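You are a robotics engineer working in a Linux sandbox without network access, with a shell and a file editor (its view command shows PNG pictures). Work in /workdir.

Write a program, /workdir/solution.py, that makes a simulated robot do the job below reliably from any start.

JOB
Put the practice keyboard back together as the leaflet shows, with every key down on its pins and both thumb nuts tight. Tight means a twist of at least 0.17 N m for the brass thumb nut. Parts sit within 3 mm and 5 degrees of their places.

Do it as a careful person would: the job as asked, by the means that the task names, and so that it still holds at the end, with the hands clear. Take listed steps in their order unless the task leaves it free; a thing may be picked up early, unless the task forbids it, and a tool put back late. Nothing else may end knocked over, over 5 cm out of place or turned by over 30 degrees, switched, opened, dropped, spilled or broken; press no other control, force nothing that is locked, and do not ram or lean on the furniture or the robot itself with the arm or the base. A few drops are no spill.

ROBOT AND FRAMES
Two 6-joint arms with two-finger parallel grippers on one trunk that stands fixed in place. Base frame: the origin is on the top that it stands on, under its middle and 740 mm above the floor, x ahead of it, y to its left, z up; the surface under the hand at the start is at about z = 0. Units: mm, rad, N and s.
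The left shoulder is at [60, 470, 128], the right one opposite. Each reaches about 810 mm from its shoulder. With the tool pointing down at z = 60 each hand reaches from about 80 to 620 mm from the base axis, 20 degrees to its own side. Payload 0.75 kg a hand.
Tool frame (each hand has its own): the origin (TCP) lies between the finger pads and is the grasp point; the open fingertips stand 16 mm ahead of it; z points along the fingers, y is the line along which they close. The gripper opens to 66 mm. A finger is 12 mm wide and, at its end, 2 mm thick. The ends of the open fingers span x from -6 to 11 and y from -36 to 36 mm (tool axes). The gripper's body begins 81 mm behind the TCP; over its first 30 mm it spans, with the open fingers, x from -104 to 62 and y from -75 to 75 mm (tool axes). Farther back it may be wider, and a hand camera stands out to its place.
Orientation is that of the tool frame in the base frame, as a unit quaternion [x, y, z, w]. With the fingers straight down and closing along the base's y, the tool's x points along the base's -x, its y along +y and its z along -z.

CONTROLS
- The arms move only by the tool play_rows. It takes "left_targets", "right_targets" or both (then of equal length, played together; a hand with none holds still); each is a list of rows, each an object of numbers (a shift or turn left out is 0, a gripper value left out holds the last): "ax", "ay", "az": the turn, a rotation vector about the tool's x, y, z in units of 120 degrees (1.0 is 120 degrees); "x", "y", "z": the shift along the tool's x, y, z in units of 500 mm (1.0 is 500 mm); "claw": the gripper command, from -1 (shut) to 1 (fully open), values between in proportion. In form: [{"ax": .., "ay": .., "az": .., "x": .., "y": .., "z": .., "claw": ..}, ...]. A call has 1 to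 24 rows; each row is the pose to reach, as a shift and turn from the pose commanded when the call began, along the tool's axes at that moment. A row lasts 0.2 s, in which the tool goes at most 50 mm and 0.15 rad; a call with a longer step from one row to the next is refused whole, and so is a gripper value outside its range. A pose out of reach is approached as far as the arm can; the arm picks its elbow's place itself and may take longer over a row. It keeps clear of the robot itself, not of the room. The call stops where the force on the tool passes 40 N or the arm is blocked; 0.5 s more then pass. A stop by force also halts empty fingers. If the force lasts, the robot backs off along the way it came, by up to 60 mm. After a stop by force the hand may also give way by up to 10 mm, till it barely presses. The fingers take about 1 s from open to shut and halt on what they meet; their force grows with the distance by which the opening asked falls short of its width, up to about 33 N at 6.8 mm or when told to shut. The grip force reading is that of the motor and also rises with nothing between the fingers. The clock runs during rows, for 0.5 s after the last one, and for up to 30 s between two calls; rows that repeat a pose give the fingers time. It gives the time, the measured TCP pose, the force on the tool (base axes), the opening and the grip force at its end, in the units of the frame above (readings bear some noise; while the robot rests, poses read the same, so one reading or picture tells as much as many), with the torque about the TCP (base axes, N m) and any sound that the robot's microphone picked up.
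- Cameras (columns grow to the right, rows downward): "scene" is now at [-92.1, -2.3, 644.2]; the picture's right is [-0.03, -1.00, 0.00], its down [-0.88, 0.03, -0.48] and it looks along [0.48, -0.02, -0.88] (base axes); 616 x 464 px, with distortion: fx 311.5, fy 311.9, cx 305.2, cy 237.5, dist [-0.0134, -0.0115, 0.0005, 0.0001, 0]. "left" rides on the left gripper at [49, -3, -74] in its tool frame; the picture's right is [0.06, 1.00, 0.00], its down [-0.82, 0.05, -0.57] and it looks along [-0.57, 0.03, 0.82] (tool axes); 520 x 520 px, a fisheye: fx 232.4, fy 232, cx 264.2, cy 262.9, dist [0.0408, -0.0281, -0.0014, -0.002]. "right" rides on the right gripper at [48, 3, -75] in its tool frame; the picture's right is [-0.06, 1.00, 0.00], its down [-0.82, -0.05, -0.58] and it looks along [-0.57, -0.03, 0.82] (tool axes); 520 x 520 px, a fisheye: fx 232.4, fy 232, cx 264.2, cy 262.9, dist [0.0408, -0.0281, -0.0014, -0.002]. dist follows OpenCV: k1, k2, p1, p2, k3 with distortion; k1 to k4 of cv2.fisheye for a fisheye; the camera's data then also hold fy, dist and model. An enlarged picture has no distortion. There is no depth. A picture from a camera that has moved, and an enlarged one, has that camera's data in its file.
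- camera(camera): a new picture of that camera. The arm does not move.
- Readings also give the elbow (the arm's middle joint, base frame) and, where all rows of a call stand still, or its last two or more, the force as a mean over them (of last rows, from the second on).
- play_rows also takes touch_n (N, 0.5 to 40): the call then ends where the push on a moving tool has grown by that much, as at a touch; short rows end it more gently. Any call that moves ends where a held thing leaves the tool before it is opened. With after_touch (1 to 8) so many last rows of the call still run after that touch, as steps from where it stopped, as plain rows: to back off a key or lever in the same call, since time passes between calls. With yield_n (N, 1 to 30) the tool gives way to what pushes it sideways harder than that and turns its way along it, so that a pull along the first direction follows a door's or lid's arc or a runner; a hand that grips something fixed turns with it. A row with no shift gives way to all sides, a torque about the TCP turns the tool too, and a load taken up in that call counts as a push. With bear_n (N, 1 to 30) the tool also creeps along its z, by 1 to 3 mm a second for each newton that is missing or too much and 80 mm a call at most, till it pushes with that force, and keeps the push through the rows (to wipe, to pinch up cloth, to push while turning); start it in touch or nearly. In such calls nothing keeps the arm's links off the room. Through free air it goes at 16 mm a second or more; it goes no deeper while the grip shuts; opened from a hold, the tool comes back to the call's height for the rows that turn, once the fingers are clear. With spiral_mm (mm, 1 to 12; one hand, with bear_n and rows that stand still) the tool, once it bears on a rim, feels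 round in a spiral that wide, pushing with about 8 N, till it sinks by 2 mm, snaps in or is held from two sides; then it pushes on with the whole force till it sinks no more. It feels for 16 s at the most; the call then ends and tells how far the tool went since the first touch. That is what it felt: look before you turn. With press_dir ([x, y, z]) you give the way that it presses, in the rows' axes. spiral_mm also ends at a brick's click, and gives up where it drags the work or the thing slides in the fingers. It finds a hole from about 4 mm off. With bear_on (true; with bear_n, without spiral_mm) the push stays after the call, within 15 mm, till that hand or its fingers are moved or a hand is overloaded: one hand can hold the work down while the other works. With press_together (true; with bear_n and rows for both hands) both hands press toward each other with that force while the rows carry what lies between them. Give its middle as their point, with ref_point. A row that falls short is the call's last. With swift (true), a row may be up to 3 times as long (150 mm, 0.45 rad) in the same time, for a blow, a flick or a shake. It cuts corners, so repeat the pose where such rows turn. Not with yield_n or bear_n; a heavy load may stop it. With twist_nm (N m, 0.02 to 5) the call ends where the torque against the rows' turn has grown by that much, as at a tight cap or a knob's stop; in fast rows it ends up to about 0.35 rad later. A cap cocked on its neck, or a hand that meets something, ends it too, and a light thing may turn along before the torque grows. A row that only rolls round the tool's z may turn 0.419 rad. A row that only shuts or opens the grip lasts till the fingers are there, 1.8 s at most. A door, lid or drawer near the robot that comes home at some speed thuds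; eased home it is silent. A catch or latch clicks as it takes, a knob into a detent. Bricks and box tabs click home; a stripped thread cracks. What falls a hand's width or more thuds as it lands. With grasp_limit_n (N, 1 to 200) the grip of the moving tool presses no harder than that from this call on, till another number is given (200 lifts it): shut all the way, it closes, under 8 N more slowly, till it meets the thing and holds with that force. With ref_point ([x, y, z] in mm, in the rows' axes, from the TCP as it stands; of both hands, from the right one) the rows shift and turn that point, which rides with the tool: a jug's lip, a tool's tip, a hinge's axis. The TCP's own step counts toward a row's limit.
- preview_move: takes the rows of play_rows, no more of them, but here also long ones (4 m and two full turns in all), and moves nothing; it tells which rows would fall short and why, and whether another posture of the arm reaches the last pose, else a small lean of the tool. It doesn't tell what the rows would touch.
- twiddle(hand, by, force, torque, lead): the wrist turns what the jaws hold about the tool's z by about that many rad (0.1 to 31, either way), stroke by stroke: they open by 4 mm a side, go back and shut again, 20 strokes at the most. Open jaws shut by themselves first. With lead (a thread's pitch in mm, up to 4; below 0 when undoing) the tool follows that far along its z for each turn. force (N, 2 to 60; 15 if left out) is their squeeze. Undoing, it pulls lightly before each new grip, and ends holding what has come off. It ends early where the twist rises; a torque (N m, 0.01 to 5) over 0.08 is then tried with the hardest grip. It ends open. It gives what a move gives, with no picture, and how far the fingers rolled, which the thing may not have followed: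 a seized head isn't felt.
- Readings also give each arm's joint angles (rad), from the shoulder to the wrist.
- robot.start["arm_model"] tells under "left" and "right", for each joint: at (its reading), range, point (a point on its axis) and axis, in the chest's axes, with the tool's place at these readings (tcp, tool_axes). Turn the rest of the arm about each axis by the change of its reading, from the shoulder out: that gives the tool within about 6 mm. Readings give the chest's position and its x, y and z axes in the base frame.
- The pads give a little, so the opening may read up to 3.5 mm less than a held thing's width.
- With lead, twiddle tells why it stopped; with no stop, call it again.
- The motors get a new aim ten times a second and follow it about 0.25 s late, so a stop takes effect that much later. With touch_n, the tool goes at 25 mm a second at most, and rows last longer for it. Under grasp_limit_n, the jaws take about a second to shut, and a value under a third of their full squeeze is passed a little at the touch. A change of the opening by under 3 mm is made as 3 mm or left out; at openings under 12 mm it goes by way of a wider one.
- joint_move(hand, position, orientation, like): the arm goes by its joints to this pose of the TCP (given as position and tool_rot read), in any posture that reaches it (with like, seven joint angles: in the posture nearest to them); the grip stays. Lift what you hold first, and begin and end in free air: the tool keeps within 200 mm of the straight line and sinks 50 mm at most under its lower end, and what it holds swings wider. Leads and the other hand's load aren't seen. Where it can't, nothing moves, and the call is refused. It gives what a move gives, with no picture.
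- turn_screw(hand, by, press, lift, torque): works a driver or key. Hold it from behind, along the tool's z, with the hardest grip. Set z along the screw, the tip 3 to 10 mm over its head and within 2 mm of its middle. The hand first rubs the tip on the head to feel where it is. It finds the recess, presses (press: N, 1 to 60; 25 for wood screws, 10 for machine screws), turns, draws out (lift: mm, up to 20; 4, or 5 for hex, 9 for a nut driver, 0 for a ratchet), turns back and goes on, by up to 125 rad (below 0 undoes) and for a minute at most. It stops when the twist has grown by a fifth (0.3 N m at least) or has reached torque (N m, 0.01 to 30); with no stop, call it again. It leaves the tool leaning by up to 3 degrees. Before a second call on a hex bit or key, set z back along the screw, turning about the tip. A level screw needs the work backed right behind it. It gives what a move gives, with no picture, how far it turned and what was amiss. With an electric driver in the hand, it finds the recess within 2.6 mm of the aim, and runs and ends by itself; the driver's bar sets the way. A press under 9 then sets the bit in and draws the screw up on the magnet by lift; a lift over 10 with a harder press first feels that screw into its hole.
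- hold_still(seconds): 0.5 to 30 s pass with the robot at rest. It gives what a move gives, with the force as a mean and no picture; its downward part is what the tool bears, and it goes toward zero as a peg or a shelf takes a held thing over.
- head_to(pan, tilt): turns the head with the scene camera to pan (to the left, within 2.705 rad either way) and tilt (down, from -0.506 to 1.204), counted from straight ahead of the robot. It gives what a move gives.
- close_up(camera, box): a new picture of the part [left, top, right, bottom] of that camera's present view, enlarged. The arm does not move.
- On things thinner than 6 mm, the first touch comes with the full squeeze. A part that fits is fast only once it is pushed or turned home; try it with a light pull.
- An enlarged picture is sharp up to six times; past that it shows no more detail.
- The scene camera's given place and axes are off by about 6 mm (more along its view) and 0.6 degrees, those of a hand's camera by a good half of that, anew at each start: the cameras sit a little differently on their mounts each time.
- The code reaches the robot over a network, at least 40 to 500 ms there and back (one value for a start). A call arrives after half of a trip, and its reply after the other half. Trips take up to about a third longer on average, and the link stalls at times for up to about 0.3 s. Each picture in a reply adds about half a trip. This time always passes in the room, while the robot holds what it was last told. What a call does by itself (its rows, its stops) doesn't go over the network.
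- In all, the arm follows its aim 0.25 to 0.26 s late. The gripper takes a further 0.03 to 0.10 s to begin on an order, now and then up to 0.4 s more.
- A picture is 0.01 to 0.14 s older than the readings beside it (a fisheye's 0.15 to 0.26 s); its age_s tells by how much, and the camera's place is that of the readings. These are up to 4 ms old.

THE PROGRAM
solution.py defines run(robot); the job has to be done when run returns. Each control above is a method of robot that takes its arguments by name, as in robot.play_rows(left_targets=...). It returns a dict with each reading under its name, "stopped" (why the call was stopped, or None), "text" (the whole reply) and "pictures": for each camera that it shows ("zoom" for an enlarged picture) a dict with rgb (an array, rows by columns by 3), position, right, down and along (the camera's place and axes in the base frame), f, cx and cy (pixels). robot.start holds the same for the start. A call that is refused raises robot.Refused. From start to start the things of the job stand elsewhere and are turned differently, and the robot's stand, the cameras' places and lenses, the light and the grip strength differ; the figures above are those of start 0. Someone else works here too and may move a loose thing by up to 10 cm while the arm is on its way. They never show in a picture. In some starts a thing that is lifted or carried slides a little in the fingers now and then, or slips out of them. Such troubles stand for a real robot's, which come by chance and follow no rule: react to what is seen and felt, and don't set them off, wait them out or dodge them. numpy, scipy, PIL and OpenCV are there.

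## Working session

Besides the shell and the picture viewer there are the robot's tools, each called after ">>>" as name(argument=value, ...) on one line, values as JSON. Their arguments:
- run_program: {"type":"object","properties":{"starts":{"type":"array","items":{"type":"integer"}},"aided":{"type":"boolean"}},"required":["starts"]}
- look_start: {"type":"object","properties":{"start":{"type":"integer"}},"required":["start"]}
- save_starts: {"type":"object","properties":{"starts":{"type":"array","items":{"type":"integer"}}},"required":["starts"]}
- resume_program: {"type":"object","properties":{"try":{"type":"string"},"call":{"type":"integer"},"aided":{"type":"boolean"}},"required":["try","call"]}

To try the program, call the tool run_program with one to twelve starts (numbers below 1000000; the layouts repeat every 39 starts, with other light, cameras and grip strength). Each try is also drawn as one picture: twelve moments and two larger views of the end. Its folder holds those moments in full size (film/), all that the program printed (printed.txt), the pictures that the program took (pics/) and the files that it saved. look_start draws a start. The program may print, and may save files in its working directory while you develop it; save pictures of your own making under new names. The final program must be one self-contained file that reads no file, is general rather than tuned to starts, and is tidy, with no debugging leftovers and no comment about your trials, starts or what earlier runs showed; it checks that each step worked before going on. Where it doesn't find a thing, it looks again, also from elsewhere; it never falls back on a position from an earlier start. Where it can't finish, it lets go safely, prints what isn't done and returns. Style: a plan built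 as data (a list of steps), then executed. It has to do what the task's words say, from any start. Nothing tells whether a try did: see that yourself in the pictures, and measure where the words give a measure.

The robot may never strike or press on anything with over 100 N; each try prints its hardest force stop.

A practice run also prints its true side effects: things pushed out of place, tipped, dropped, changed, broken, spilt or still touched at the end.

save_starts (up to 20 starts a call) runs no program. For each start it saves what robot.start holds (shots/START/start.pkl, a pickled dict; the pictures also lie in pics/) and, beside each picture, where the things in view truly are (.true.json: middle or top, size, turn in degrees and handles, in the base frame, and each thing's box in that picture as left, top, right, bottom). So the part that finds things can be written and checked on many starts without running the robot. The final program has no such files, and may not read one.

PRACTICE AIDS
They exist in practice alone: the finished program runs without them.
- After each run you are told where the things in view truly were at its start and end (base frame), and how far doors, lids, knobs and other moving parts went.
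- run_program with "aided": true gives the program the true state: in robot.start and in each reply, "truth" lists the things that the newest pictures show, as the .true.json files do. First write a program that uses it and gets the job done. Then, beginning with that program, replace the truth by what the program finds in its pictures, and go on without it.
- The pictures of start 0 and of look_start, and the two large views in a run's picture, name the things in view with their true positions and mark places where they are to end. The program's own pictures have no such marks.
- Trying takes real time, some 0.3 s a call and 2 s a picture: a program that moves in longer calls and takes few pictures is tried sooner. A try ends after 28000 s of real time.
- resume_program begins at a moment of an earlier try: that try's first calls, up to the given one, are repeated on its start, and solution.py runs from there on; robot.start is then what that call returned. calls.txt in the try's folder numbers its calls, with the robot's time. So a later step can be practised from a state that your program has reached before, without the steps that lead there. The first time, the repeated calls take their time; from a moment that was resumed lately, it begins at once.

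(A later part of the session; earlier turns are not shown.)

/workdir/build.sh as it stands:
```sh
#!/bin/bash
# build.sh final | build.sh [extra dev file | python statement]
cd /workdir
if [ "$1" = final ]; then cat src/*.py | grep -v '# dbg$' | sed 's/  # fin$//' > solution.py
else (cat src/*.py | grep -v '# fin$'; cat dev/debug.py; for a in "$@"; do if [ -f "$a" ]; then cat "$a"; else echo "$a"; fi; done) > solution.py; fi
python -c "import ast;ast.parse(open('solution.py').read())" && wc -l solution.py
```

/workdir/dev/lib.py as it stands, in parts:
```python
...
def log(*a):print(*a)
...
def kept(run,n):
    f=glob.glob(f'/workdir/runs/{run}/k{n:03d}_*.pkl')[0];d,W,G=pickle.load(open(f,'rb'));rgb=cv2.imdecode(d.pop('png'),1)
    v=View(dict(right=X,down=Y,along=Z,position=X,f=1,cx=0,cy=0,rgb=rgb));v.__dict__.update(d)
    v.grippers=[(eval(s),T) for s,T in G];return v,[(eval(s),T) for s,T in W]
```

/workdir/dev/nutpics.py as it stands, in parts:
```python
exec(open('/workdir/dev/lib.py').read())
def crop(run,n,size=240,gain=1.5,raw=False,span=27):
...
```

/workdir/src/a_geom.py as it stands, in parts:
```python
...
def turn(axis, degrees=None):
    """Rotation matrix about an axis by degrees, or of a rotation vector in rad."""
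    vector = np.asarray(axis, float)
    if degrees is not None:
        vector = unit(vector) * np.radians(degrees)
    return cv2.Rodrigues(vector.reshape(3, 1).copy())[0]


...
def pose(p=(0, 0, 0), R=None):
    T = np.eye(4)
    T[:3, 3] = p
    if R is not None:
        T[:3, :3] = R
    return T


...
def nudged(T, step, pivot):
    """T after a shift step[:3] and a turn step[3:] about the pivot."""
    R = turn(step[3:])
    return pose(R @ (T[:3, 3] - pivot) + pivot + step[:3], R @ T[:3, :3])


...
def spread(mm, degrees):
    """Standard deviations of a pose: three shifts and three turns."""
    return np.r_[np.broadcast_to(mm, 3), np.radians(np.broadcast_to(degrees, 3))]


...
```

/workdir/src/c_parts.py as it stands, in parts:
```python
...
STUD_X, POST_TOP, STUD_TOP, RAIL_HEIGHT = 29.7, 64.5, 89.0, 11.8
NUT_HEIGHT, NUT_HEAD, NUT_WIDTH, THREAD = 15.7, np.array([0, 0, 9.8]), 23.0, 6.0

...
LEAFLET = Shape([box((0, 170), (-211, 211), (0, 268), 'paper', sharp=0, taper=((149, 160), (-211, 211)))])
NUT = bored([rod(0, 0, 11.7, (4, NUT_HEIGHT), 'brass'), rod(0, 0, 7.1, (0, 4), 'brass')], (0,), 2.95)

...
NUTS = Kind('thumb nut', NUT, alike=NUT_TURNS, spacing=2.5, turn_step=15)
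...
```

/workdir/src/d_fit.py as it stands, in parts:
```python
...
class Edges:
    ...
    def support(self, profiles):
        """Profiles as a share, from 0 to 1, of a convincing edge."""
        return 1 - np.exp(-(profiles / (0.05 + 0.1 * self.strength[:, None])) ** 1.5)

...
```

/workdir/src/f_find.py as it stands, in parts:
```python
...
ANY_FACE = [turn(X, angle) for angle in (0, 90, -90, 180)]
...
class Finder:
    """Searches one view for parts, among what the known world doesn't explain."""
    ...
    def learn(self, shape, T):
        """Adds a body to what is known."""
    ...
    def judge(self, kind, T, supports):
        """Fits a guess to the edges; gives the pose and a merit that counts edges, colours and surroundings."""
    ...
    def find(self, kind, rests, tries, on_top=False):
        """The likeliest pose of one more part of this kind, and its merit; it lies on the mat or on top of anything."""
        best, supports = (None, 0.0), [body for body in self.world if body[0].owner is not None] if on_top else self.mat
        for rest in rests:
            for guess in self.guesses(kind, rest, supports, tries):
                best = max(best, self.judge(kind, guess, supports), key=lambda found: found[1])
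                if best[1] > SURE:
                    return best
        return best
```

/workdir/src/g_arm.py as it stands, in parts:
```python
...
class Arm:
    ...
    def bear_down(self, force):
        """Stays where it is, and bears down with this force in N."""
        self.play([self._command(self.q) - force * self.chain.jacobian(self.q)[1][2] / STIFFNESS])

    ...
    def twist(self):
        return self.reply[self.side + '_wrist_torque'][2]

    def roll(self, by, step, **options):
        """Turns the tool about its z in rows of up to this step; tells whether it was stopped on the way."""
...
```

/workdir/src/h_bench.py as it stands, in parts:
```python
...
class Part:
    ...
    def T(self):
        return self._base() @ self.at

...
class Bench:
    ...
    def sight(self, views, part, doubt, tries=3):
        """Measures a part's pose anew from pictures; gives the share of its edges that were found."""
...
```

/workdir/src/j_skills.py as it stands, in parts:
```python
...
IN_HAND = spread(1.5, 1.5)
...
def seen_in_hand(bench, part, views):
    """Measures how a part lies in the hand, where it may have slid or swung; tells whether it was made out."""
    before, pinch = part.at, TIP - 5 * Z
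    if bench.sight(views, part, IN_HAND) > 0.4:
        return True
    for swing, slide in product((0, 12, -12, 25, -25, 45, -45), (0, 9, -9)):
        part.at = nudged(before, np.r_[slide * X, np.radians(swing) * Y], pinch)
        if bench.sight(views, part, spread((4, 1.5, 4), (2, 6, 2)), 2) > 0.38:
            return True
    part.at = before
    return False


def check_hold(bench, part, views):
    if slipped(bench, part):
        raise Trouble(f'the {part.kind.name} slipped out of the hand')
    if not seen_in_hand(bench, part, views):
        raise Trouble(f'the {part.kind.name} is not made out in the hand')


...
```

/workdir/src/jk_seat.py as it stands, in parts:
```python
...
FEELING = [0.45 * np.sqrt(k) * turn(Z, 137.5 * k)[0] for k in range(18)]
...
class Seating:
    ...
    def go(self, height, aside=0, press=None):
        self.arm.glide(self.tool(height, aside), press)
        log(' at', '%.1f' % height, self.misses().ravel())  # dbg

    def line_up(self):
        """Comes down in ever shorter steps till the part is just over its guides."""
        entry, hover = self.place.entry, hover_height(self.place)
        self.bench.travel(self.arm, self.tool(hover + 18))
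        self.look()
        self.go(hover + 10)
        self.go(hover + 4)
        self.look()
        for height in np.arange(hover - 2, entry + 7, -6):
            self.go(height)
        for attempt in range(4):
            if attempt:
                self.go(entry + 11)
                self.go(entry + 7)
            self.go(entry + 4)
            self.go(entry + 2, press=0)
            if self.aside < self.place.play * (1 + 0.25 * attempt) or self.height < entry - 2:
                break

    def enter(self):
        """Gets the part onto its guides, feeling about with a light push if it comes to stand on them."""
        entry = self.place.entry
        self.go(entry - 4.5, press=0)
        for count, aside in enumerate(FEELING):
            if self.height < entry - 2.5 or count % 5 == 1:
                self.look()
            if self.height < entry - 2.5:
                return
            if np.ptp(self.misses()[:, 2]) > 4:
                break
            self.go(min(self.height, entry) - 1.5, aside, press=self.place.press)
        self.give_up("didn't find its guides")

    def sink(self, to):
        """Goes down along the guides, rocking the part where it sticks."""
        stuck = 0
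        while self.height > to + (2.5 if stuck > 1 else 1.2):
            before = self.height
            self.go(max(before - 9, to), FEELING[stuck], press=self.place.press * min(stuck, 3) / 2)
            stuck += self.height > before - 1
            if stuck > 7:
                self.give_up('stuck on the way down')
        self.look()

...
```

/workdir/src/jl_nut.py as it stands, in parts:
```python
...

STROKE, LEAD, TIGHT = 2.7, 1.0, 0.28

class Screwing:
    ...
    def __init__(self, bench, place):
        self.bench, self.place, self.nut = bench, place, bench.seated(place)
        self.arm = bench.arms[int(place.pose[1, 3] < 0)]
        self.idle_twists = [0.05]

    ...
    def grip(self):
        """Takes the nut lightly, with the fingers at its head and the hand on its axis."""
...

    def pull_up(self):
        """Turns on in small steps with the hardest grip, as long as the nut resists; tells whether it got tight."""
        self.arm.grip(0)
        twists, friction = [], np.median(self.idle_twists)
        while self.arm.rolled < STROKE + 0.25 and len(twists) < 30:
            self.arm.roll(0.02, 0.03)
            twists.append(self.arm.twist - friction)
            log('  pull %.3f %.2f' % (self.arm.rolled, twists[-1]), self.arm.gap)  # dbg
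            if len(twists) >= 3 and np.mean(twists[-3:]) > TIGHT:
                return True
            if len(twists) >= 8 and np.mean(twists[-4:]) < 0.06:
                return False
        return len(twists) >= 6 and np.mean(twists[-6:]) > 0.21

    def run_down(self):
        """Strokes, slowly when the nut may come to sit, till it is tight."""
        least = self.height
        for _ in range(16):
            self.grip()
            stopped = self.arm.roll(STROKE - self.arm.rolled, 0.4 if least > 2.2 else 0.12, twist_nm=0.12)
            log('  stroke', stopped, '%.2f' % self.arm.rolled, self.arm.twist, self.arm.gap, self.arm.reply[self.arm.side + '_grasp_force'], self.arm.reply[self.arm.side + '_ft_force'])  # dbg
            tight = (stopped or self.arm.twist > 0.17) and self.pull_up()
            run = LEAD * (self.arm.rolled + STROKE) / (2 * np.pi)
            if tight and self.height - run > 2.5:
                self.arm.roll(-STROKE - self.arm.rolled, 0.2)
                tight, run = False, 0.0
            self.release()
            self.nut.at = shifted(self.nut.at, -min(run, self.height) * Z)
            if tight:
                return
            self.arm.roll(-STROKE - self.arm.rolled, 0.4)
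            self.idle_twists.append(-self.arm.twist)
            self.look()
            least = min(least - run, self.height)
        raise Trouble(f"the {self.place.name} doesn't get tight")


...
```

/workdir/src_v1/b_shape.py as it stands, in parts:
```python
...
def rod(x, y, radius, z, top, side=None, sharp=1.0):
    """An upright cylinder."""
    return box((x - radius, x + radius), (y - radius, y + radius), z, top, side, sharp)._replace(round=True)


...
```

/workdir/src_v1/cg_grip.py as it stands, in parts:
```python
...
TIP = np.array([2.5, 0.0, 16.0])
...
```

View /workdir/pics/tmp.png

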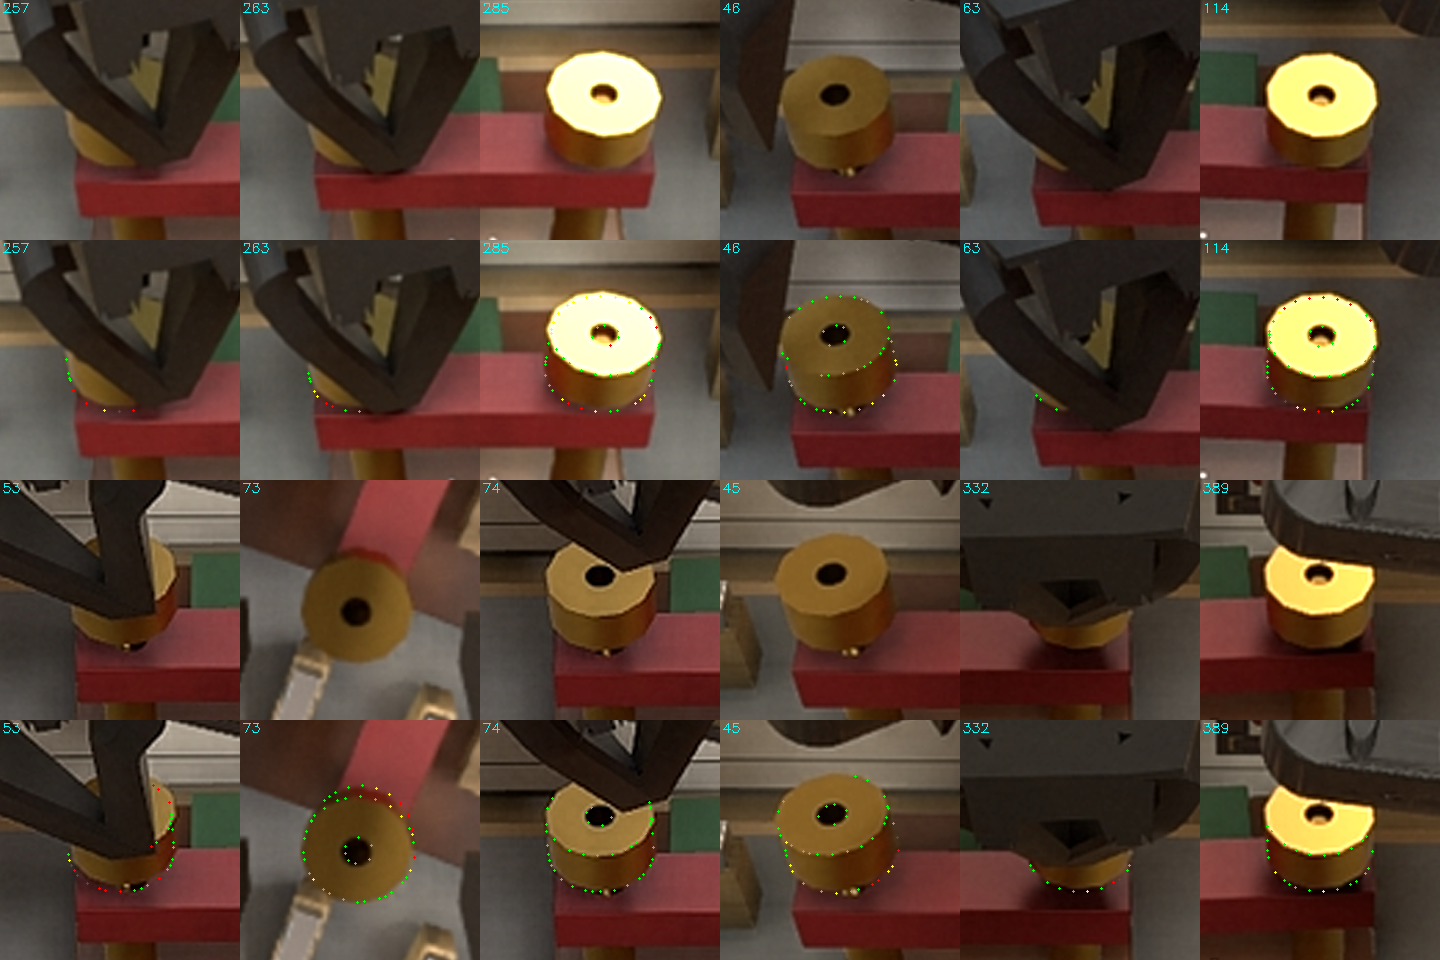

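```bash
cd /workdir && python - <<'E'
def sub(f, old, new, count=1):
    s=open(f).read()
    assert old in s, (f, old[:60])
    open(f,'w').write(s.replace(old,new,count))
f='src/c_parts.py'
sub(f,"= 15.7, np.array([0, 0, 9.8]), 23.0, 6.0","= 14.9, np.array([0, 0, 9.3]), 23.0, 6.0")
sub(f,"rod(0, 0, 11.7, (4, NUT_HEIGHT), 'brass'), rod(0, 0, 7.1, (0, 4), 'brass')","rod(0, 0, 11.73, (3.8, NUT_HEIGHT), 'brass'), rod(0, 0, 7.1, (0, 3.8), 'brass')")
f='src/d_fit.py'
sub(f,"        return 1 - np.exp(-(profiles / (0.05 + 0.1 * self.strength[:, None])) ** 1.5)",
      "        return (1 - np.exp(-(profiles / (0.05 + 0.1 * self.strength[:, None])) ** 1.5)) * np.where(self.shiny, 0.8, 1)[:, None]")
f='src/j_skills.py'
s=open(f).read()
a=s.index("    before, pinch = part.at"); b=s.index("def check_hold(")
s=s[:a]+'''    before, best = part.at, (0.36, None)
    if bench.sight(views, part, IN_HAND) > 0.4:
        return True
    for swing, slide in product((0, 12, -12, 25, -25, 45, -45), (0, 9, -9)):
        part.at = nudged(before, np.r_[slide * X, np.radians(swing) * Y], TIP - 5 * Z)
        score = bench.sight(views, part, spread((4, 1.5, 4), (2, 6, 2)), 2) - 0.002 * (abs(swing) + abs(slide))
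        best = max(best, (score, part.at), key=first)
        if score > 0.55:
            break
    part.at = before if best[1] is None else best[1]
    return best[1] is not None


'''+s[b:]
open(f,'w').write(s)

f='src/jk_seat.py'
sub(f,"    def line_up(self):",'''    def rock(self, count, height, press):
        """One more push, a little to one side and, for a round part, with a twist."""
        if count and self.part.kind.round:
            self.seat = self.seat @ pose(R=turn(Z, 20 * (-1) ** count))
        self.go(height, FEELING[count], press)

    def line_up(self):''')
sub(f,"for count, aside in enumerate(FEELING):","for count in range(len(FEELING)):")
sub(f,"self.go(min(self.height, entry) - 1.5, aside, press=self.place.press)","self.rock(count, min(self.height, entry) - 1.5, self.place.press)")
sub(f,"self.go(max(before - 9, to), FEELING[stuck], press=self.place.press * min(stuck, 3) / 2)","self.rock(stuck, max(before - 9, to), self.place.press * min(stuck, 3) / 2)")

f='src/jl_nut.py'
s=open(f).read()
a=s.index("    def pull_up(self)"); b=s.index("    def run_down(self)")
s=s[:a]+'''    def pull_up(self):
        """Turns on in small steps with the hardest grip, as long as the nut resists; tells whether it got tight."""
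        self.arm.grip(0)
        self.arm.bear_down(6)
        twists, friction = [0.0], np.median(self.idle_twists)
        while self.arm.rolled < STROKE + 0.25 and len(twists) < 18:
            self.arm.roll(0.02, 0.03)
            twists.append(self.arm.twist - friction)
            log('  pull %.3f %.2f' % (self.arm.rolled, twists[-1]), self.arm.gap)  # dbg
            if sum(twists[-3:]) / 3 > self.wanted:
                return True
            if len(twists) > 4 and np.mean(twists[-2:]) < 0.08:
                break
        if max(twists) > ENOUGH_TWIST:
            self.wanted = max(self.wanted - 0.02, ENOUGH_TWIST)
        return False

'''+s[b:]
s=s.replace("STROKE, LEAD, TIGHT = 2.7, 1.0, 0.28","""# Half a stroke in rad and the thread's pitch in mm; the twist in N m that a nut gets, and the least that will do
# where the frame turns along under that.
STROKE, LEAD, FULL_TWIST, ENOUGH_TWIST = 2.7, 1.0, 0.28, 0.22""")
s=s.replace("self.idle_twists = [0.05]","self.idle_twists, self.wanted = [0.06], FULL_TWIST")
open(f,'w').write(s)
E
cat > /tmp/r.py <<'E'
exec(open('/workdir/dev/lib.py').read())
for run in sys.argv[1:]:
    v,W=kept(run,1);F=Finder(v,[b for b in W if b[0] is not NUT]);out=[]
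    for k in range(3):
        res=[F.find(NUTS,[r],7) for r in ANY_FACE];T,m=max(res,key=lambda x:x[1])
        out.append('%s %s'%(np.array([r[1] for r in res]),None if T is None else T[:2,3].round()))
        if T is not None:F.learn(NUT,T)
    print(run,*out,sep=' | ')
E
python /tmp/r.py 028_start35 028_start1 028_start17 028_start0 020_start12 019_start6
```

```text
028_start35 | [0.51 0.38 0.43 0.37] [326. 401.] | [0.47 0.38 0.42 0.33] [ 307. -429.] | [0.13 0.07 0.09 0.09] [ 421. -502.]
028_start1 | [0.57 0.45 0.41 0.49] [ 310. -320.] | [0.55 0.33 0.28 0.41] [345. 493.] | [0.11 0.13 0.14 0.1 ] [ 416. -396.]
028_start17 | [0.61 0.35 0.45 0.49] [ 364. -315.] | [0.54 0.37 0.33 0.39] [262. 459.] | [0.11 0.14 0.14 0.11] [ 414. -452.]
028_start0 | [0.58 0.37 0.46 0.52] [ 317. -473.] | [0.65 0.38 0.47 0.52] [311. 341.] | [0.09 0.08 0.11 0.07] [ 418. -550.]
020_start12 | [0.54 0.41 0.38 0.38] [314. 396.] | [0.45 0.41 0.37 0.35] [ 317. -418.] | [0.12 0.09 0.08 0.12] [ 431. -492.]Traceback (most recent call last):
  File "/tmp/r.py", line 3, in <module>
    v,W=kept(run,1);F=Finder(v,[b for b in W if b[0] is not NUT]);out=[]
        ~~~~^^^^^^^
  File "<string>", line 88, in kept
IndexError: list index out of range
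```

```bash
cd /workdir && python - <<'E'
def sub(f, old, new, count=1):
    s=open(f).read()
    assert old in s, (f, old[:60])
    open(f,'w').write(s.replace(old,new,count))
sub('src/f_find.py',"""                best = max(best, self.judge(kind, guess, supports), key=lambda found: found[1])
""","""                T, merit = self.judge(kind, guess, supports)
                best = max(best, (T, merit * (1 if rest is rests[0] else 0.9)), key=itemgetter(1))
""")
E
./build.sh
```

```text
2142 solution.py
```

>>> run_program(starts=[39,40,56,74], aided=true)

```text
start 39: the program ran to its end; ended at 2110 s after 1241 calls; force stops 0; side effects: none; picture: runs/029_start39/film.png
truly, at the start (base frame, mm): red-dot piano key middle [431.0, 192.0, 22.0], turned -180.0 degrees; orange-dot piano key middle [543.0, -408.0, 9.0], turned -92.0 degrees; yellow-dot piano key middle [327.0, -332.0, 22.0], turned 0.0 degrees; green-dot piano key middle [480.0, 192.0, 22.0], turned 180.0 degrees; teal-dot piano key middle [336.0, 192.0, 22.0], turned -180.0 degrees; blue-dot piano key middle [379.0, -332.0, 22.0], turned 0.0 degrees; purple-dot piano key middle [392.0, 192.0, 22.0], turned -180.0 degrees; pink-dot piano key middle [433.0, -332.0, 22.0], turned 0.0 degrees; black piano key middle [290.0, 167.0, 24.0], turned -180.0 degrees; black piano key middle [247.0, 167.0, 24.0], turned 180.0 degrees; black piano key middle [204.0, 167.0, 24.0], turned 180.0 degrees; black piano key middle [282.0, -307.0, 24.0], turned 0.0 degrees; black piano key middle [237.0, -307.0, 24.0], turned 0.0 degrees; cheek block middle [533.0, 255.0, 17.0], turned 177.0 degrees; cheek block middle [425.0, -478.0, 25.0], turned -90.0 degrees; front slat middle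 [185.0, -70.0, 21.0], turned -90.0 degrees
truly, at the end (base frame, mm): red-dot piano key middle [389.0, 9.0, 54.0], turned -83.0 degrees; orange-dot piano key middle [391.0, -14.0, 54.0], turned -83.0 degrees; yellow-dot piano key middle [395.0, -38.0, 54.0], turned -83.0 degrees; green-dot piano key middle [399.0, -60.0, 54.0], turned -82.0 degrees; teal-dot piano key middle [402.0, -84.0, 54.0], turned -83.0 degrees; blue-dot piano key middle [404.0, -107.0, 54.0], turned -82.0 degrees; purple-dot piano key middle [408.0, -130.0, 54.0], turned -83.0 degrees; pink-dot piano key middle [410.0, -153.0, 54.0], turned -82.0 degrees; black piano key middle [431.0, -119.0, 56.0], turned -83.0 degrees; black piano key middle [424.0, -65.0, 56.0], turned -83.0 degrees; black piano key middle [427.0, -93.0, 56.0], turned -83.0 degrees; black piano key middle [418.0, -25.0, 56.0], turned -83.0 degrees; black piano key middle [414.0, 3.0, 56.0], turned -82.0 degrees; cheek block middle [336.0, 27.0, 45.0], turned -83.0 degrees; cheek block middle [364.0, -184.0, 45.0], turned -83.0 degrees; front slat middle [282.0, -88.0, 41.0], turned 98.0 degrees
seating the front slat: a pose is out of the reach of the right arm
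seating the front slat: the front slat didn't find its guides
seating the red rail: the red rail is not seen in the other hand
tightening the right thumb nut: the frame is not where it was
tightening the right thumb nut: the frame is not where it was
The keyboard is together and both thumb nuts are tight.

start 40: the program ran to its end; ended at 1852 s after 1071 calls; force stops 0; side effects: none; picture: runs/029_start40/film.png
truly, at the start (base frame, mm): red-dot piano key middle [431.0, 342.0, 22.0], turned 180.0 degrees; orange-dot piano key middle [485.0, -182.0, 22.0], turned 0.0 degrees; yellow-dot piano key middle [327.0, -182.0, 22.0], turned 0.0 degrees; green-dot piano key middle [480.0, 342.0, 22.0], turned 180.0 degrees; teal-dot piano key middle [336.0, 342.0, 22.0], turned -180.0 degrees; blue-dot piano key middle [379.0, -182.0, 22.0], turned 0.0 degrees; purple-dot piano key middle [392.0, 342.0, 22.0], turned -180.0 degrees; pink-dot piano key middle [433.0, -182.0, 22.0], turned 0.0 degrees; black piano key middle [290.0, 317.0, 24.0], turned -180.0 degrees; black piano key middle [247.0, 317.0, 24.0], turned 180.0 degrees; black piano key middle [204.0, 317.0, 24.0], turned 180.0 degrees; black piano key middle [282.0, -157.0, 24.0], turned 0.0 degrees; black piano key middle [237.0, -157.0, 24.0], turned 0.0 degrees; cheek block middle [516.0, 539.0, 11.0], turned -115.0 degrees; cheek block middle [425.0, -328.0, 25.0], turned -90.0 degrees; front slat middle [185.0, 80.0, 21.0], turned -90.0 degrees
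truly, at the end (base frame, mm): red-dot piano key middle [384.0, 160.0, 54.0], turned -91.0 degrees; orange-dot piano key middle [384.0, 137.0, 54.0], turned -91.0 degrees; yellow-dot piano key middle [384.0, 113.0, 54.0], turned -91.0 degrees; green-dot piano key middle [384.0, 89.0, 54.0], turned -91.0 degrees; teal-dot piano key middle [384.0, 66.0, 54.0], turned -91.0 degrees; blue-dot piano key middle [381.0, 42.0, 54.0], turned -91.0 degrees; purple-dot piano key middle [383.0, 19.0, 54.0], turned -92.0 degrees; pink-dot piano key middle [380.0, -5.0, 54.0], turned -92.0 degrees; black piano key middle [408.0, 150.0, 56.0], turned -91.0 degrees; black piano key middle [407.0, 81.0, 56.0], turned -91.0 degrees; black piano key middle [408.0, 122.0, 56.0], turned -91.0 degrees; black piano key middle [407.0, 28.0, 56.0], turned -91.0 degrees; black piano key middle [407.0, 53.0, 56.0], turned -91.0 degrees; cheek block middle [332.0, -28.0, 45.0], turned 89.0 degrees; cheek block middle [336.0, 185.0, 45.0], turned 89.0 degrees; front slat middle [264.0, 79.0, 41.0], turned -91.0 degrees
The keyboard is together and both thumb nuts are tight.

start 56: the program ran to its end; ended at 1610 s after 835 calls; force stops 0; side effects: none; picture: runs/029_start56/film.png
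truly, at the start (base frame, mm): red-dot piano key middle [431.0, 292.0, 22.0], turned 180.0 degrees; orange-dot piano key middle [485.0, -232.0, 22.0], turned 0.0 degrees; yellow-dot piano key middle [327.0, -232.0, 22.0], turned 0.0 degrees; green-dot piano key middle [480.0, 292.0, 22.0], turned 180.0 degrees; teal-dot piano key middle [336.0, 292.0, 22.0], turned 180.0 degrees; blue-dot piano key middle [525.0, -355.0, 14.0], turned 1.0 degrees; purple-dot piano key middle [392.0, 292.0, 22.0], turned 180.0 degrees; pink-dot piano key middle [433.0, -232.0, 22.0], turned 0.0 degrees; black piano key middle [290.0, 267.0, 24.0], turned 180.0 degrees; black piano key middle [247.0, 267.0, 24.0], turned 180.0 degrees; black piano key middle [148.0, 255.0, 21.0], turned 154.0 degrees; black piano key middle [282.0, -207.0, 24.0], turned 0.0 degrees; black piano key middle [237.0, -207.0, 24.0], turned 0.0 degrees; cheek block middle [464.0, 448.0, 25.0], turned -68.0 degrees; cheek block middle [425.0, -378.0, 25.0], turned -90.0 degrees; front slat middle [185.0, 30.0, 21.0], turned -90.0 degrees
truly, at the end (base frame, mm): red-dot piano key middle [385.0, 113.0, 54.0], turned -89.0 degrees; orange-dot piano key middle [385.0, 89.0, 54.0], turned -89.0 degrees; yellow-dot piano key middle [386.0, 65.0, 54.0], turned -90.0 degrees; green-dot piano key middle [386.0, 42.0, 54.0], turned -90.0 degrees; teal-dot piano key middle [385.0, 18.0, 54.0], turned -90.0 degrees; blue-dot piano key middle [385.0, -5.0, 54.0], turned -89.0 degrees; purple-dot piano key middle [385.0, -29.0, 54.0], turned -90.0 degrees; pink-dot piano key middle [385.0, -53.0, 54.0], turned -90.0 degrees; black piano key middle [410.0, 75.0, 56.0], turned -90.0 degrees; black piano key middle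 [410.0, 103.0, 56.0], turned -90.0 degrees; black piano key middle [409.0, -20.0, 56.0], turned -90.0 degrees; black piano key middle [410.0, 33.0, 56.0], turned -90.0 degrees; black piano key middle [410.0, 7.0, 56.0], turned -90.0 degrees; cheek block middle [336.0, 137.0, 45.0], turned -90.0 degrees; cheek block middle [335.0, -77.0, 45.0], turned 90.0 degrees; front slat middle [190.0, 30.0, 21.0], turned -90.0 degrees
seating the black key D sharp: the left arm was stopped: stopped in row 9 (left hand): the held thing left the tool; the commanded pose is now the measured one
seating the black key A sharp: the left arm was stopped: stopped in row 5 (left hand): the held thing left the tool; the commanded pose is now the measured one
seating the black key A sharp: a pose is out of the reach of the left arm
seating the front slat: the left arm was stopped: stopped in row 7 (left hand): the held thing left the tool; the commanded pose is now the measured one
seating the front slat: a pose is out of the reach of the left arm
seating the front slat: a pose is out of the reach of the left arm
seating the front slat: a pose is out of the reach of the left arm
seating the front slat: a pose is out of the reach of the left arm
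seating the front slat: a pose is out of the reach of the left arm
Not done: seating the front slat; seating the red rail; seating the left thumb nut; seating the right thumb nut; tightening the left thumb nut; tightening the right thumb nut

start 74: the program ran to its end; ended at 2045 s after 1144 calls; force stops 0; side effects: none; picture: runs/029_start74/film.png
truly, at the start (base frame, mm): red-dot piano key middle [431.0, 242.0, 22.0], turned 180.0 degrees; orange-dot piano key middle [485.0, -282.0, 22.0], turned 0.0 degrees; yellow-dot piano key middle [327.0, -282.0, 22.0], turned 0.0 degrees; green-dot piano key middle [480.0, 242.0, 22.0], turned 180.0 degrees; teal-dot piano key middle [336.0, 242.0, 22.0], turned 180.0 degrees; blue-dot piano key middle [379.0, -282.0, 22.0], turned 0.0 degrees; purple-dot piano key middle [392.0, 242.0, 22.0], turned 180.0 degrees; pink-dot piano key middle [433.0, -282.0, 22.0], turned 0.0 degrees; black piano key middle [290.0, 217.0, 24.0], turned 180.0 degrees; black piano key middle [247.0, 217.0, 24.0], turned 180.0 degrees; black piano key middle [204.0, 217.0, 24.0], turned 180.0 degrees; black piano key middle [282.0, -257.0, 24.0], turned 0.0 degrees; black piano key middle [237.0, -257.0, 24.0], turned 0.0 degrees; cheek block middle [425.0, 388.0, 25.0], turned -90.0 degrees; cheek block middle [425.0, -428.0, 25.0], turned -90.0 degrees; front slat middle [97.0, -78.0, 13.0], turned -89.0 degrees
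truly, at the end (base frame, mm): red-dot piano key middle [406.0, 45.0, 54.0], turned -98.0 degrees; orange-dot piano key middle [403.0, 22.0, 54.0], turned -97.0 degrees; yellow-dot piano key middle [400.0, -1.0, 54.0], turned -97.0 degrees; green-dot piano key middle [398.0, -25.0, 54.0], turned -97.0 degrees; teal-dot piano key middle [395.0, -48.0, 54.0], turned -98.0 degrees; blue-dot piano key middle [391.0, -72.0, 54.0], turned -98.0 degrees; purple-dot piano key middle [387.0, -94.0, 54.0], turned -97.0 degrees; pink-dot piano key middle [385.0, -118.0, 54.0], turned -98.0 degrees; black piano key middle [413.0, -89.0, 56.0], turned -98.0 degrees; black piano key middle [430.0, 33.0, 56.0], turned -97.0 degrees; black piano key middle [427.0, 5.0, 56.0], turned -98.0 degrees; black piano key middle [418.0, -63.0, 56.0], turned -97.0 degrees; black piano key middle [420.0, -36.0, 56.0], turned -97.0 degrees; cheek block middle [360.0, 76.0, 45.0], turned 83.0 degrees; cheek block middle [332.0, -136.0, 45.0], turned -98.0 degrees; front slat middle [279.0, -20.0, 41.0], turned -97.0 degrees
seating the white key B: the left arm was stopped: stopped in row 8 (left hand): the held thing left the tool; the commanded pose is now the measured one
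seating the white key B: the fingers missed the white key B
seating the white key B: the fingers missed the white key B
tightening the left thumb nut: the frame is not where it was
The keyboard is together and both thumb nuts are tight.
```

```bash
cd /workdir && cat > tr <<'E'
#!/bin/bash
# tr run from to : compact log between two times, without recover's sights
awk -v a=$2 -v b=$3 '$1+0>=a && $1+0<=b' /workdir/runs/$1/log.txt | cut -c1-${W:-150} | grep -v "${4:-glide\|  frame }" | sed 's/^ *//;s/  */ /g' | awk '/^[0-9]+ \[k[0-9]+\]/{if(!skip)printf " %s",$2;next}{t=($2=="sight"&&last=="sight")?t+1:0;last=$2;skip=(t>2&&$(NF-7)+0>0.5); if(!skip)printf "\n%s",$0}'; echo
E
chmod +x tr; for r in 39 40 56 74; do echo "## $r"; grep "TROUBLE\|STOP" runs/029_start$r/log.txt | cut -c1-110; tail -1 runs/029_start$r/log.txt | cut -c1-30; done; ./nutlog 029_start39 029_start74 029_start40 | cut -c1-200
```

```text
## 39
1684 TROUBLE seating the front slat Trouble('a pose is out of the reach of the right arm') 
1840 TROUBLE seating the front slat Trouble("the front slat didn't find its guides") 
2038 TROUBLE seating the red rail Trouble('the red rail is not seen in the other hand') 
2465 STOP left stopped in row 5 (left hand): the torque grew by the amount asked; the commanded pose is now th
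2536 TROUBLE tightening the right thumb nut Trouble('the frame is not where it was') 
2865 TROUBLE tightening the right thumb nut Trouble('the frame is not where it was') 
2917 STOP right stopped in row 8 (right hand): the torque grew by the amount asked; the commanded pose is now 
2948   travel right [ 280. -47
## 40
2441 STOP right stopped in row 18 (right hand): the torque grew by the amount asked; the commanded pose is now
2468   travel right [ 280. -47
## 56
1102 STOP left stopped in row 9 (left hand): the held thing left the tool; the commanded pose is now the measu
1102 TROUBLE seating the black key D sharp Trouble('the left arm was stopped: stopped in row 9 (left hand): th
1419 STOP left stopped in row 5 (left hand): the held thing left the tool; the commanded pose is now the measu
1419 TROUBLE seating the black key A sharp Trouble('the left arm was stopped: stopped in row 5 (left hand): th
1549 TROUBLE seating the black key A sharp Trouble('a pose is out of the reach of the left arm') 
1859 STOP left stopped in row 7 (left hand): the held thing left the tool; the commanded pose is now the measu
1859 TROUBLE seating the front slat Trouble('the left arm was stopped: stopped in row 7 (left hand): the held 
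1942 TROUBLE seating the front slat Trouble('a pose is out of the reach of the left arm') 
1998 TROUBLE seating the front slat Trouble('a pose is out of the reach of the left arm') 
2064 TROUBLE seating the front slat Trouble('a pose is out of the reach of the left arm') 
2130 TROUBLE seating the front slat Trouble('a pose is out of the reach of the left arm') 
2197 TROUBLE seating the front slat Trouble('a pose is out of the reach of the left arm') 
2266     [k283]
## 74
 812 STOP left stopped in row 8 (left hand): the held thing left the tool; the commanded pose is now the measu
 812 TROUBLE seating the white key B Trouble('the left arm was stopped: stopped in row 8 (left hand): the held
 919 TROUBLE seating the white key B Trouble('the fingers missed the white key B') 
1017 TROUBLE seating the white key B Trouble('the fingers missed the white key B') 
2385 TROUBLE tightening the left thumb nut Trouble('the frame is not where it was') 
2430 STOP left stopped in row 4 (left hand): the torque grew by the amount asked; the commanded pose is now th
2794 STOP right stopped in row 4 (right hand): the torque grew by the amount asked; the commanded pose is now 
2839   travel right [ 280. -47
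##### 029_start39
191 found thumb nut 0.61 [314. 335. 16.] [ 0. -0.01 1. ]
221 found thumb nut 0.45 [ 306. -480. 15.] [-0. 0. 1.]

2089 == seating the left thumb nut t 1631.2 call 937
  R0.6 R0.0 se[-0.62 -1.29 35.25] se[-0.18 1.09 12.48] se[0.56 0.36 2.31] se[0.45 0.97 -1.15] SE[0.36 0.53 0.42] 
2147 == seating the right thumb nut t 1683.2 call 976
  R0.0 R0.0 se[-1.59 -0.21 33.14] se[0.42 0.07 13.81] se[0.04 -0.19 1.37] se[0.23 -0.24 1.01] SE[0.15 -0.1 0.79] 
2210 == tightening the left thumb nut t 1735.6 call 1015
  
  h6.99 [-2.3 0.0 29.4 -2.2 -1.8 -0.2] [403.3 -73.6 0.3]  - 2.70 0.07 21.8 11.9 [-0.8, 0.1, 0.6]
  h6.06 [ 0.9 0.3 -2.6 0.1 0.3 -0.7] [406.7 -74.2 0.3]  - 2.70 0.07 21.6 14.5 [2.0, -2.6, 4.2]
  h5.00 [ 0.8 0.4 -1.1 0.1 0.4 -0.6] [406.0 -74.4 -0.1]  - 2.70 0.11 21.6 13.5 [6.6, -7.5, 7.9]
  h4.55 [-0.7 0.8 1.1 0.0 0.8 -0.5] [407.4 -75.3 -0.3]  - 2.70 0.11 21.6 13.2 [1.6, -2.1, -2.6]
  h3.44 [-0.2 1. 2.0 0.3 1.2 -0.8] [407.2 -74.4 -0.2]  - 2.70 0.1 21.8 12.3 [-3.9, 6.2, -0.5]
  h2.54 [-0.1 1.7 1.7 0.2 1.4 -0.4] [406.2 -74.5 -0.3]  - 2.70 0.1 21.8 11.8 [6.2, -8.5, 5.0]
  h1.87 [-0.3 0.7 5.2 -0.5 -0.0 -0.6] [407.3 -74.2 -0.6]  - 2.70 0.11 21.9 14.5 [-2.9, 3.8, -6.4]
  h0.76 [ 4.3 -0.9 0.0 -0.2 -0.2 -0.3 ] [404.5 -72.7 -0.5]  True -2.31 -0.1 21.8 14.7 [3.7, -4.1, 2.6] 0.08 0.22 0.27 0.33 0.29
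  h0.93 [ -4.4 6.9 33.7 -0.0 -0.9 -25.5] [402.6 -72.9 -0.1] 
2493 == tightening the right thumb nut t 1878.5 call 1104
  
  h6.77 [ 0.1 0.4 29.8 0.1 -0.2 -0.0] [401.7 -73.7 -0.7]  - 2.70 0.07 21.6 14.4 [1.4, 0.7, -0.2]
  2536 TROUBLE tightening the right thumb nut Trouble('the frame is not where it was')
2549 == tightening the right thumb nut t 1924.2 call 1132
  
  h5.95 [ 1.5 0.6 29.4 0. -0.1 -0.0] [401.5 -73.8 -0.8 ]  - 2.70 0.08 21.6 13.8 [-1.8, -2.3, 0.4]
  h4.37 [ 1.8 -0.1 1.5 -0.0 0.1 -1.0] [395.7 -75.6 -1.0]  - 2.70 0.1 21.8 12.9 [-5.7, -4.4, -0.6]
  h2.99 [ 0.4 -2.6 0.7 -0.6 1.1 -0.9] [391.6 -77.5 -0.9]  - 2.70 0.12 21.8 13.2 [-2.7, -1.6, -2.3]
  h2.10 [ 0.1 -1.5 0.0 -0.3 0.6 -1.0] [390.9 -78.6 -1.3]  - 2.70 0.09 21.6 12.9 [0.4, -0.3, -0.4]
  h1.26 [ 1.1 -0.8 0.9 -0.1 0.4 -0.8] [390.4 -78.6 -1. ]  - 2.70 0.08 21.8 12.6 [1.3, 0.3, -0.5]
  h1.17 [ 0.8 -0.0 1.0 0.0 0.5 -1.1] [390.7 -78.7 -1.0]  - 2.70 0.19 21.1 11.9 [5.5, 4.0, -3.5] 0.11 0.14 0.19 0.25 0.25 0.06 0.07
  2865 TROUBLE tightening the right thumb nut Trouble('the frame is not where it was')
2885 == tightening the right thumb nut t 2068.2 call 1217
  
  h0.97 [ 2.1 0.4 28.6 -0.3 0.0 0. ] [416.6 -74.0 -1.1]  True -1.99 -0.03 21.9 14.3 [-0.3, -0.7, 0.5] 0.27 0.27 0.31
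  h0.82 [ -7.1 -1.9 34.2 1.3 -0.5 -42.9] [416.0 -73.5 -0.7] 
##### 029_start74
195 found thumb nut 0.57 [ 307. -438. 15.] [-0. -0.01 1. ]
197 found thumb nut 0.54 [339. 392. 16.] [0. 0. 1.]

1965 == seating the left thumb nut t 1569.9 call 865
  R0.0 R0.0 se[1.78 2.9 39.11] se[0.26 0.24 16.15] se[0.05 0.83 1.58] se[-0.2 0.77 -0.13] SE[-0.23 -0.02 1.12] 
2017 == seating the right thumb nut t 1621.5 call 899
  R0.0 R0.0 se[1.09 0.1 34.59] se[-0.74 0.31 13.56] se[0.12 -1. 0.77] se[0.21 -0.96 0.86] SE[0.26 -0.38 -0.13] 
2076 == tightening the left thumb nut t 1680.0 call 936
  
  h7.20 [-0.1 1.7 30.5 -0.0 -0.0 0.2] [402.6 -32.3 -0.0]  - 2.70 0.1 21.8 10.3 [-0.5, -0.1, 1.2]
  h6.16 [ 1.3 -0.3 -1.1 -0.1 -0.2 -0.7] [402.7 -32.2 -0.2 ]  - 2.70 0.11 21.8 9.6 [3.3, -3.6, 3.8]
  h5.28 [ 1.3 -0.1 -1.1 -0.1 -0.2 -0.7] [402.4 -32.4 -0.1]  - 2.70 0.07 21.8 9.9 [3.8, -3.6, 3.6]
  h4.21 [ 1.7 -0.6 -1.9 -0.3 -0.3 -0.9] [402.4 -32.2 0.0]  - 2.70 0.05 21.8 9.9 [-0.3, 0.4, 0.5]
  h3.52 [ 1.1 -0.7 -1.8 -0.3 -0.4 -0.8] [402.3 -32.6 -0. ]  - 2.70 0.11 21.8 10.0 [-3.4, 2.5, 0.6]
  h2.41 [ 0.9 0.1 -2.6 -0.2 -0.3 -0.6] [402.5 -32.6 0.0]  - 2.70 0.06 22.0 10.2 [3.1, -2.1, 1.3]
  h1.78 [ 0.7 0.3 0.1 0.1 -0.0 -0.9] [402.3 -32.4 -0.1 ]  - 2.70 0.18 21.2 9.3 [0.8, -1.9, 0.4] 0.05 0.16 0.17 0.16 0.17 0.24 0.19 0.24 0.22 0.20 0.21 0.03 0.18
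  2385 TROUBLE tightening the left thumb nut Trouble('the frame is not where it was')
2403 == tightening the left thumb nut t 1830.2 call 1028
  
  h0.97 [-1.6 1.1 25.0 0.4 0.4 -0.1] [414.9 -50.0 0.7]  True -2.35 -0.04 22.0 11.2 [-7.7, 8.3, 0.1] 0.24 0.25 0.31 0.30
  h0.66 [ -4.4 3.8 36.9 -1.3 -1.3 -23.2] [414.5 -49.5 0.5 ] 
2463 == tightening the right thumb nut t 1867.5 call 1051
  
  h6.47 [ 0.6 1.3 28.9 -0.0 0.1 0.1] [413.4 -50.0 -0.1]  - 2.70 0.1 21.8 9.6 [0.8, 0.4, 3.1]
  h5.90 [ 0.6 -0.0 -1.6 0. -0.2 -0.8] [413.6 -50.2 0.1 ]  - 2.70 0.09 21.8 9.5 [2.0, 1.5, 4.2]
  h5.01 [ 1.1 1.1 -1.9 0.1 -0.5 -0.6] [413.6 -50.3 -0.0]  - 2.70 0.04 22.0 9.4 [-0.2, -0.9, 1.2]
  h4.17 [ 0.7 0.1 -0.4 -0.1 -0.2 -0.8] [413.3 -50.2 -0.1]  - 2.70 0.04 21.8 11.4 [0.6, 0.1, 0.7]
  h3.28 [ 0.7 0.0 0.5 -0.2 -0.2 -0.9] [413.4 -50.2 -0.3]  - 2.70 0.09 21.8 11.6 [1.7, 0.7, 0.3]
  h2.50 [ 0.4 0.4 1.7 -0.3 -0.3 -0.6] [413.4 -50.4 -0.1]  - 2.70 0.07 21.8 11.6 [1.1, -0.3, 0.2]
  h1.57 [ 0.5 1.2 2.6 -0.4 -0.3 -0.6] [413.4 -50.5 -0.1]  - 2.70 0.16 21.5 10.7 [1.8, 1.4, -5.0]
  h0.93 [ 1.5 5.2 0.8 0.6 -0.2 -0.5] [412. -51.4 -0.2]  True -2.49 -0.03 22.0 10.1 [0.1, -1.0, -0.8] 0.22 0.23 0.27 0.26 0.28 0.32
  h1.03 [ -5.2 -3.8 34.5 0.4 -0.3 -17.3] [412.1 -51.8 -0.1 ] 
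##### 029_start40
197 found thumb nut 0.60 [ 311. -324. 16.] [-0. -0.01 1. ]
198 found thumb nut 0.56 [342. 488. 16.] [-0. 0. 1.]

1803 == seating the left thumb nut t 1451.0 call 832
  R0.0 R0.0 se[2.02 0. 37.51] se[1.05 -0.17 15.12] se[0.45 0.01 4.02] se[0.31 -0.08 0.47] SE[0.16 -0.1 0.51] 
1864 == seating the right thumb nut t 1497.4 call 866
  R0.6 R0.0 se[0.58 2.63 36.41] se[-0.84 -2.75 13.17] se[-0.26 0.1 1.1 ] se[-0.29 0.17 1.11] SE[-0.19 0.18 1.05] 
1931 == tightening the left thumb nut t 1555.1 call 903
  
  h6.50 [-0.3 -3.8 34.1 -0.4 -0.5 -0.4] [403.7 85.2 -1.6]  - 2.70 0.1 23.0 21.8 [-1.2, 0.3, -0.3]
  h5.84 [-0.0 1.2 1.6 0.0 -0.0 -0.8] [405.5 84.0 -2.8]  - 2.70 0.08 23.0 19.9 [-1.4, 0.7, 0.8]
  h5.11 [-0.6 0.6 1.8 0.1 0.3 -1.0] [405.9 83.8 -2.2]  - 2.70 0.14 22.8 21.6 [-0.8, -0.2, -0.1]
  h4.43 [ 0.7 0.4 2.6 0.2 0.2 -0.7] [406.5 83.3 -2.3]  - 2.70 0.08 21.6 16.1 [3.7, -3.1, -1.3]
  h3.07 [ 2.3 0.3 1.0 0.1 -0.1 -0.4] [404.3 83.5 -2.0]  - 2.70 0.09 21.6 15.2 [-0.5, 1.4, -4.2]
  h2.46 [-0.5 0.4 0.1 0. -0.1 -0.9] [406.2 83.3 -2.0]  - 2.70 0.09 21.8 15.4 [-2.7, -0.5, 0.5]
  h1.51 [ 0.1 -0.0 1.1 -0.0 -0.0 -0.9] [406.0 83.2 -1.8]  - 2.70 0.26 22.0 16.1 [-4.4, 2.2, 0.1] 0.24 0.26 0.29 0.32
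  h0.64 [-4.1 5.0 27.3 -0.3 -0.2 47.3 ] [403.6 84.0 -0.9] 
2147 == tightening the right thumb nut t 1691.7 call 983
  
  h6.81 [-1.9 2.8 35.6 2.5 -2.0 0.3] [404.1 82.1 -0.7]  - 2.70 0.08 21.7 14.1 [-3.2, -3.9, -0.1]
  h5.82 [ 1.5 1.4 0.5 0.7 -0.6 -0.7] [400.3 80.0 -1. ]  - 2.70 0.05 21.6 16.4 [0.3, 0.7, 2.8]
  h5.19 [ 0.5 -0.4 1.6 -0. -0.2 -0.3] [403.7 81.6 -1.5]  - 2.70 0.08 21.6 16.7 [-6.7, -6.5, 0.3]
  h3.55 [ 2.2 1.8 -0.0 0.1 -0.6 -0.7] [400.1 79.8 -0.6]  - 2.70 0.1 21.6 16.3 [5.1, 5.3, 5.1]
  h3.71 [-1.1 -1.3 3.8 -0.3 0.6 -0.4] [403.2 80.9 -0.1]  - 2.70 0.08 21.7 13.0 [-5.9, -8.8, 0.3]
  h1.73 [ 1.3 0.6 4.7 0.1 -0.3 -0.7] [400.1 79.9 -0.3 ]  - 2.70 0.04 21.6 16.0 [-8.6, -9.4, -0.1]
  h1.26 [ 0.4 -0.0 0.4 0.4 -0.4 -0.9] [398.8 79.4 -0.1]  True 2.17 -0.04 22.3 19.9 [-2.6, -1.9, -0.3] 0.31 0.33 0.31
  h1.09 [-7.4 -7.0 35.4 -0.8 -3.1 78.7] [401.5 79.5 -0.0] 
```

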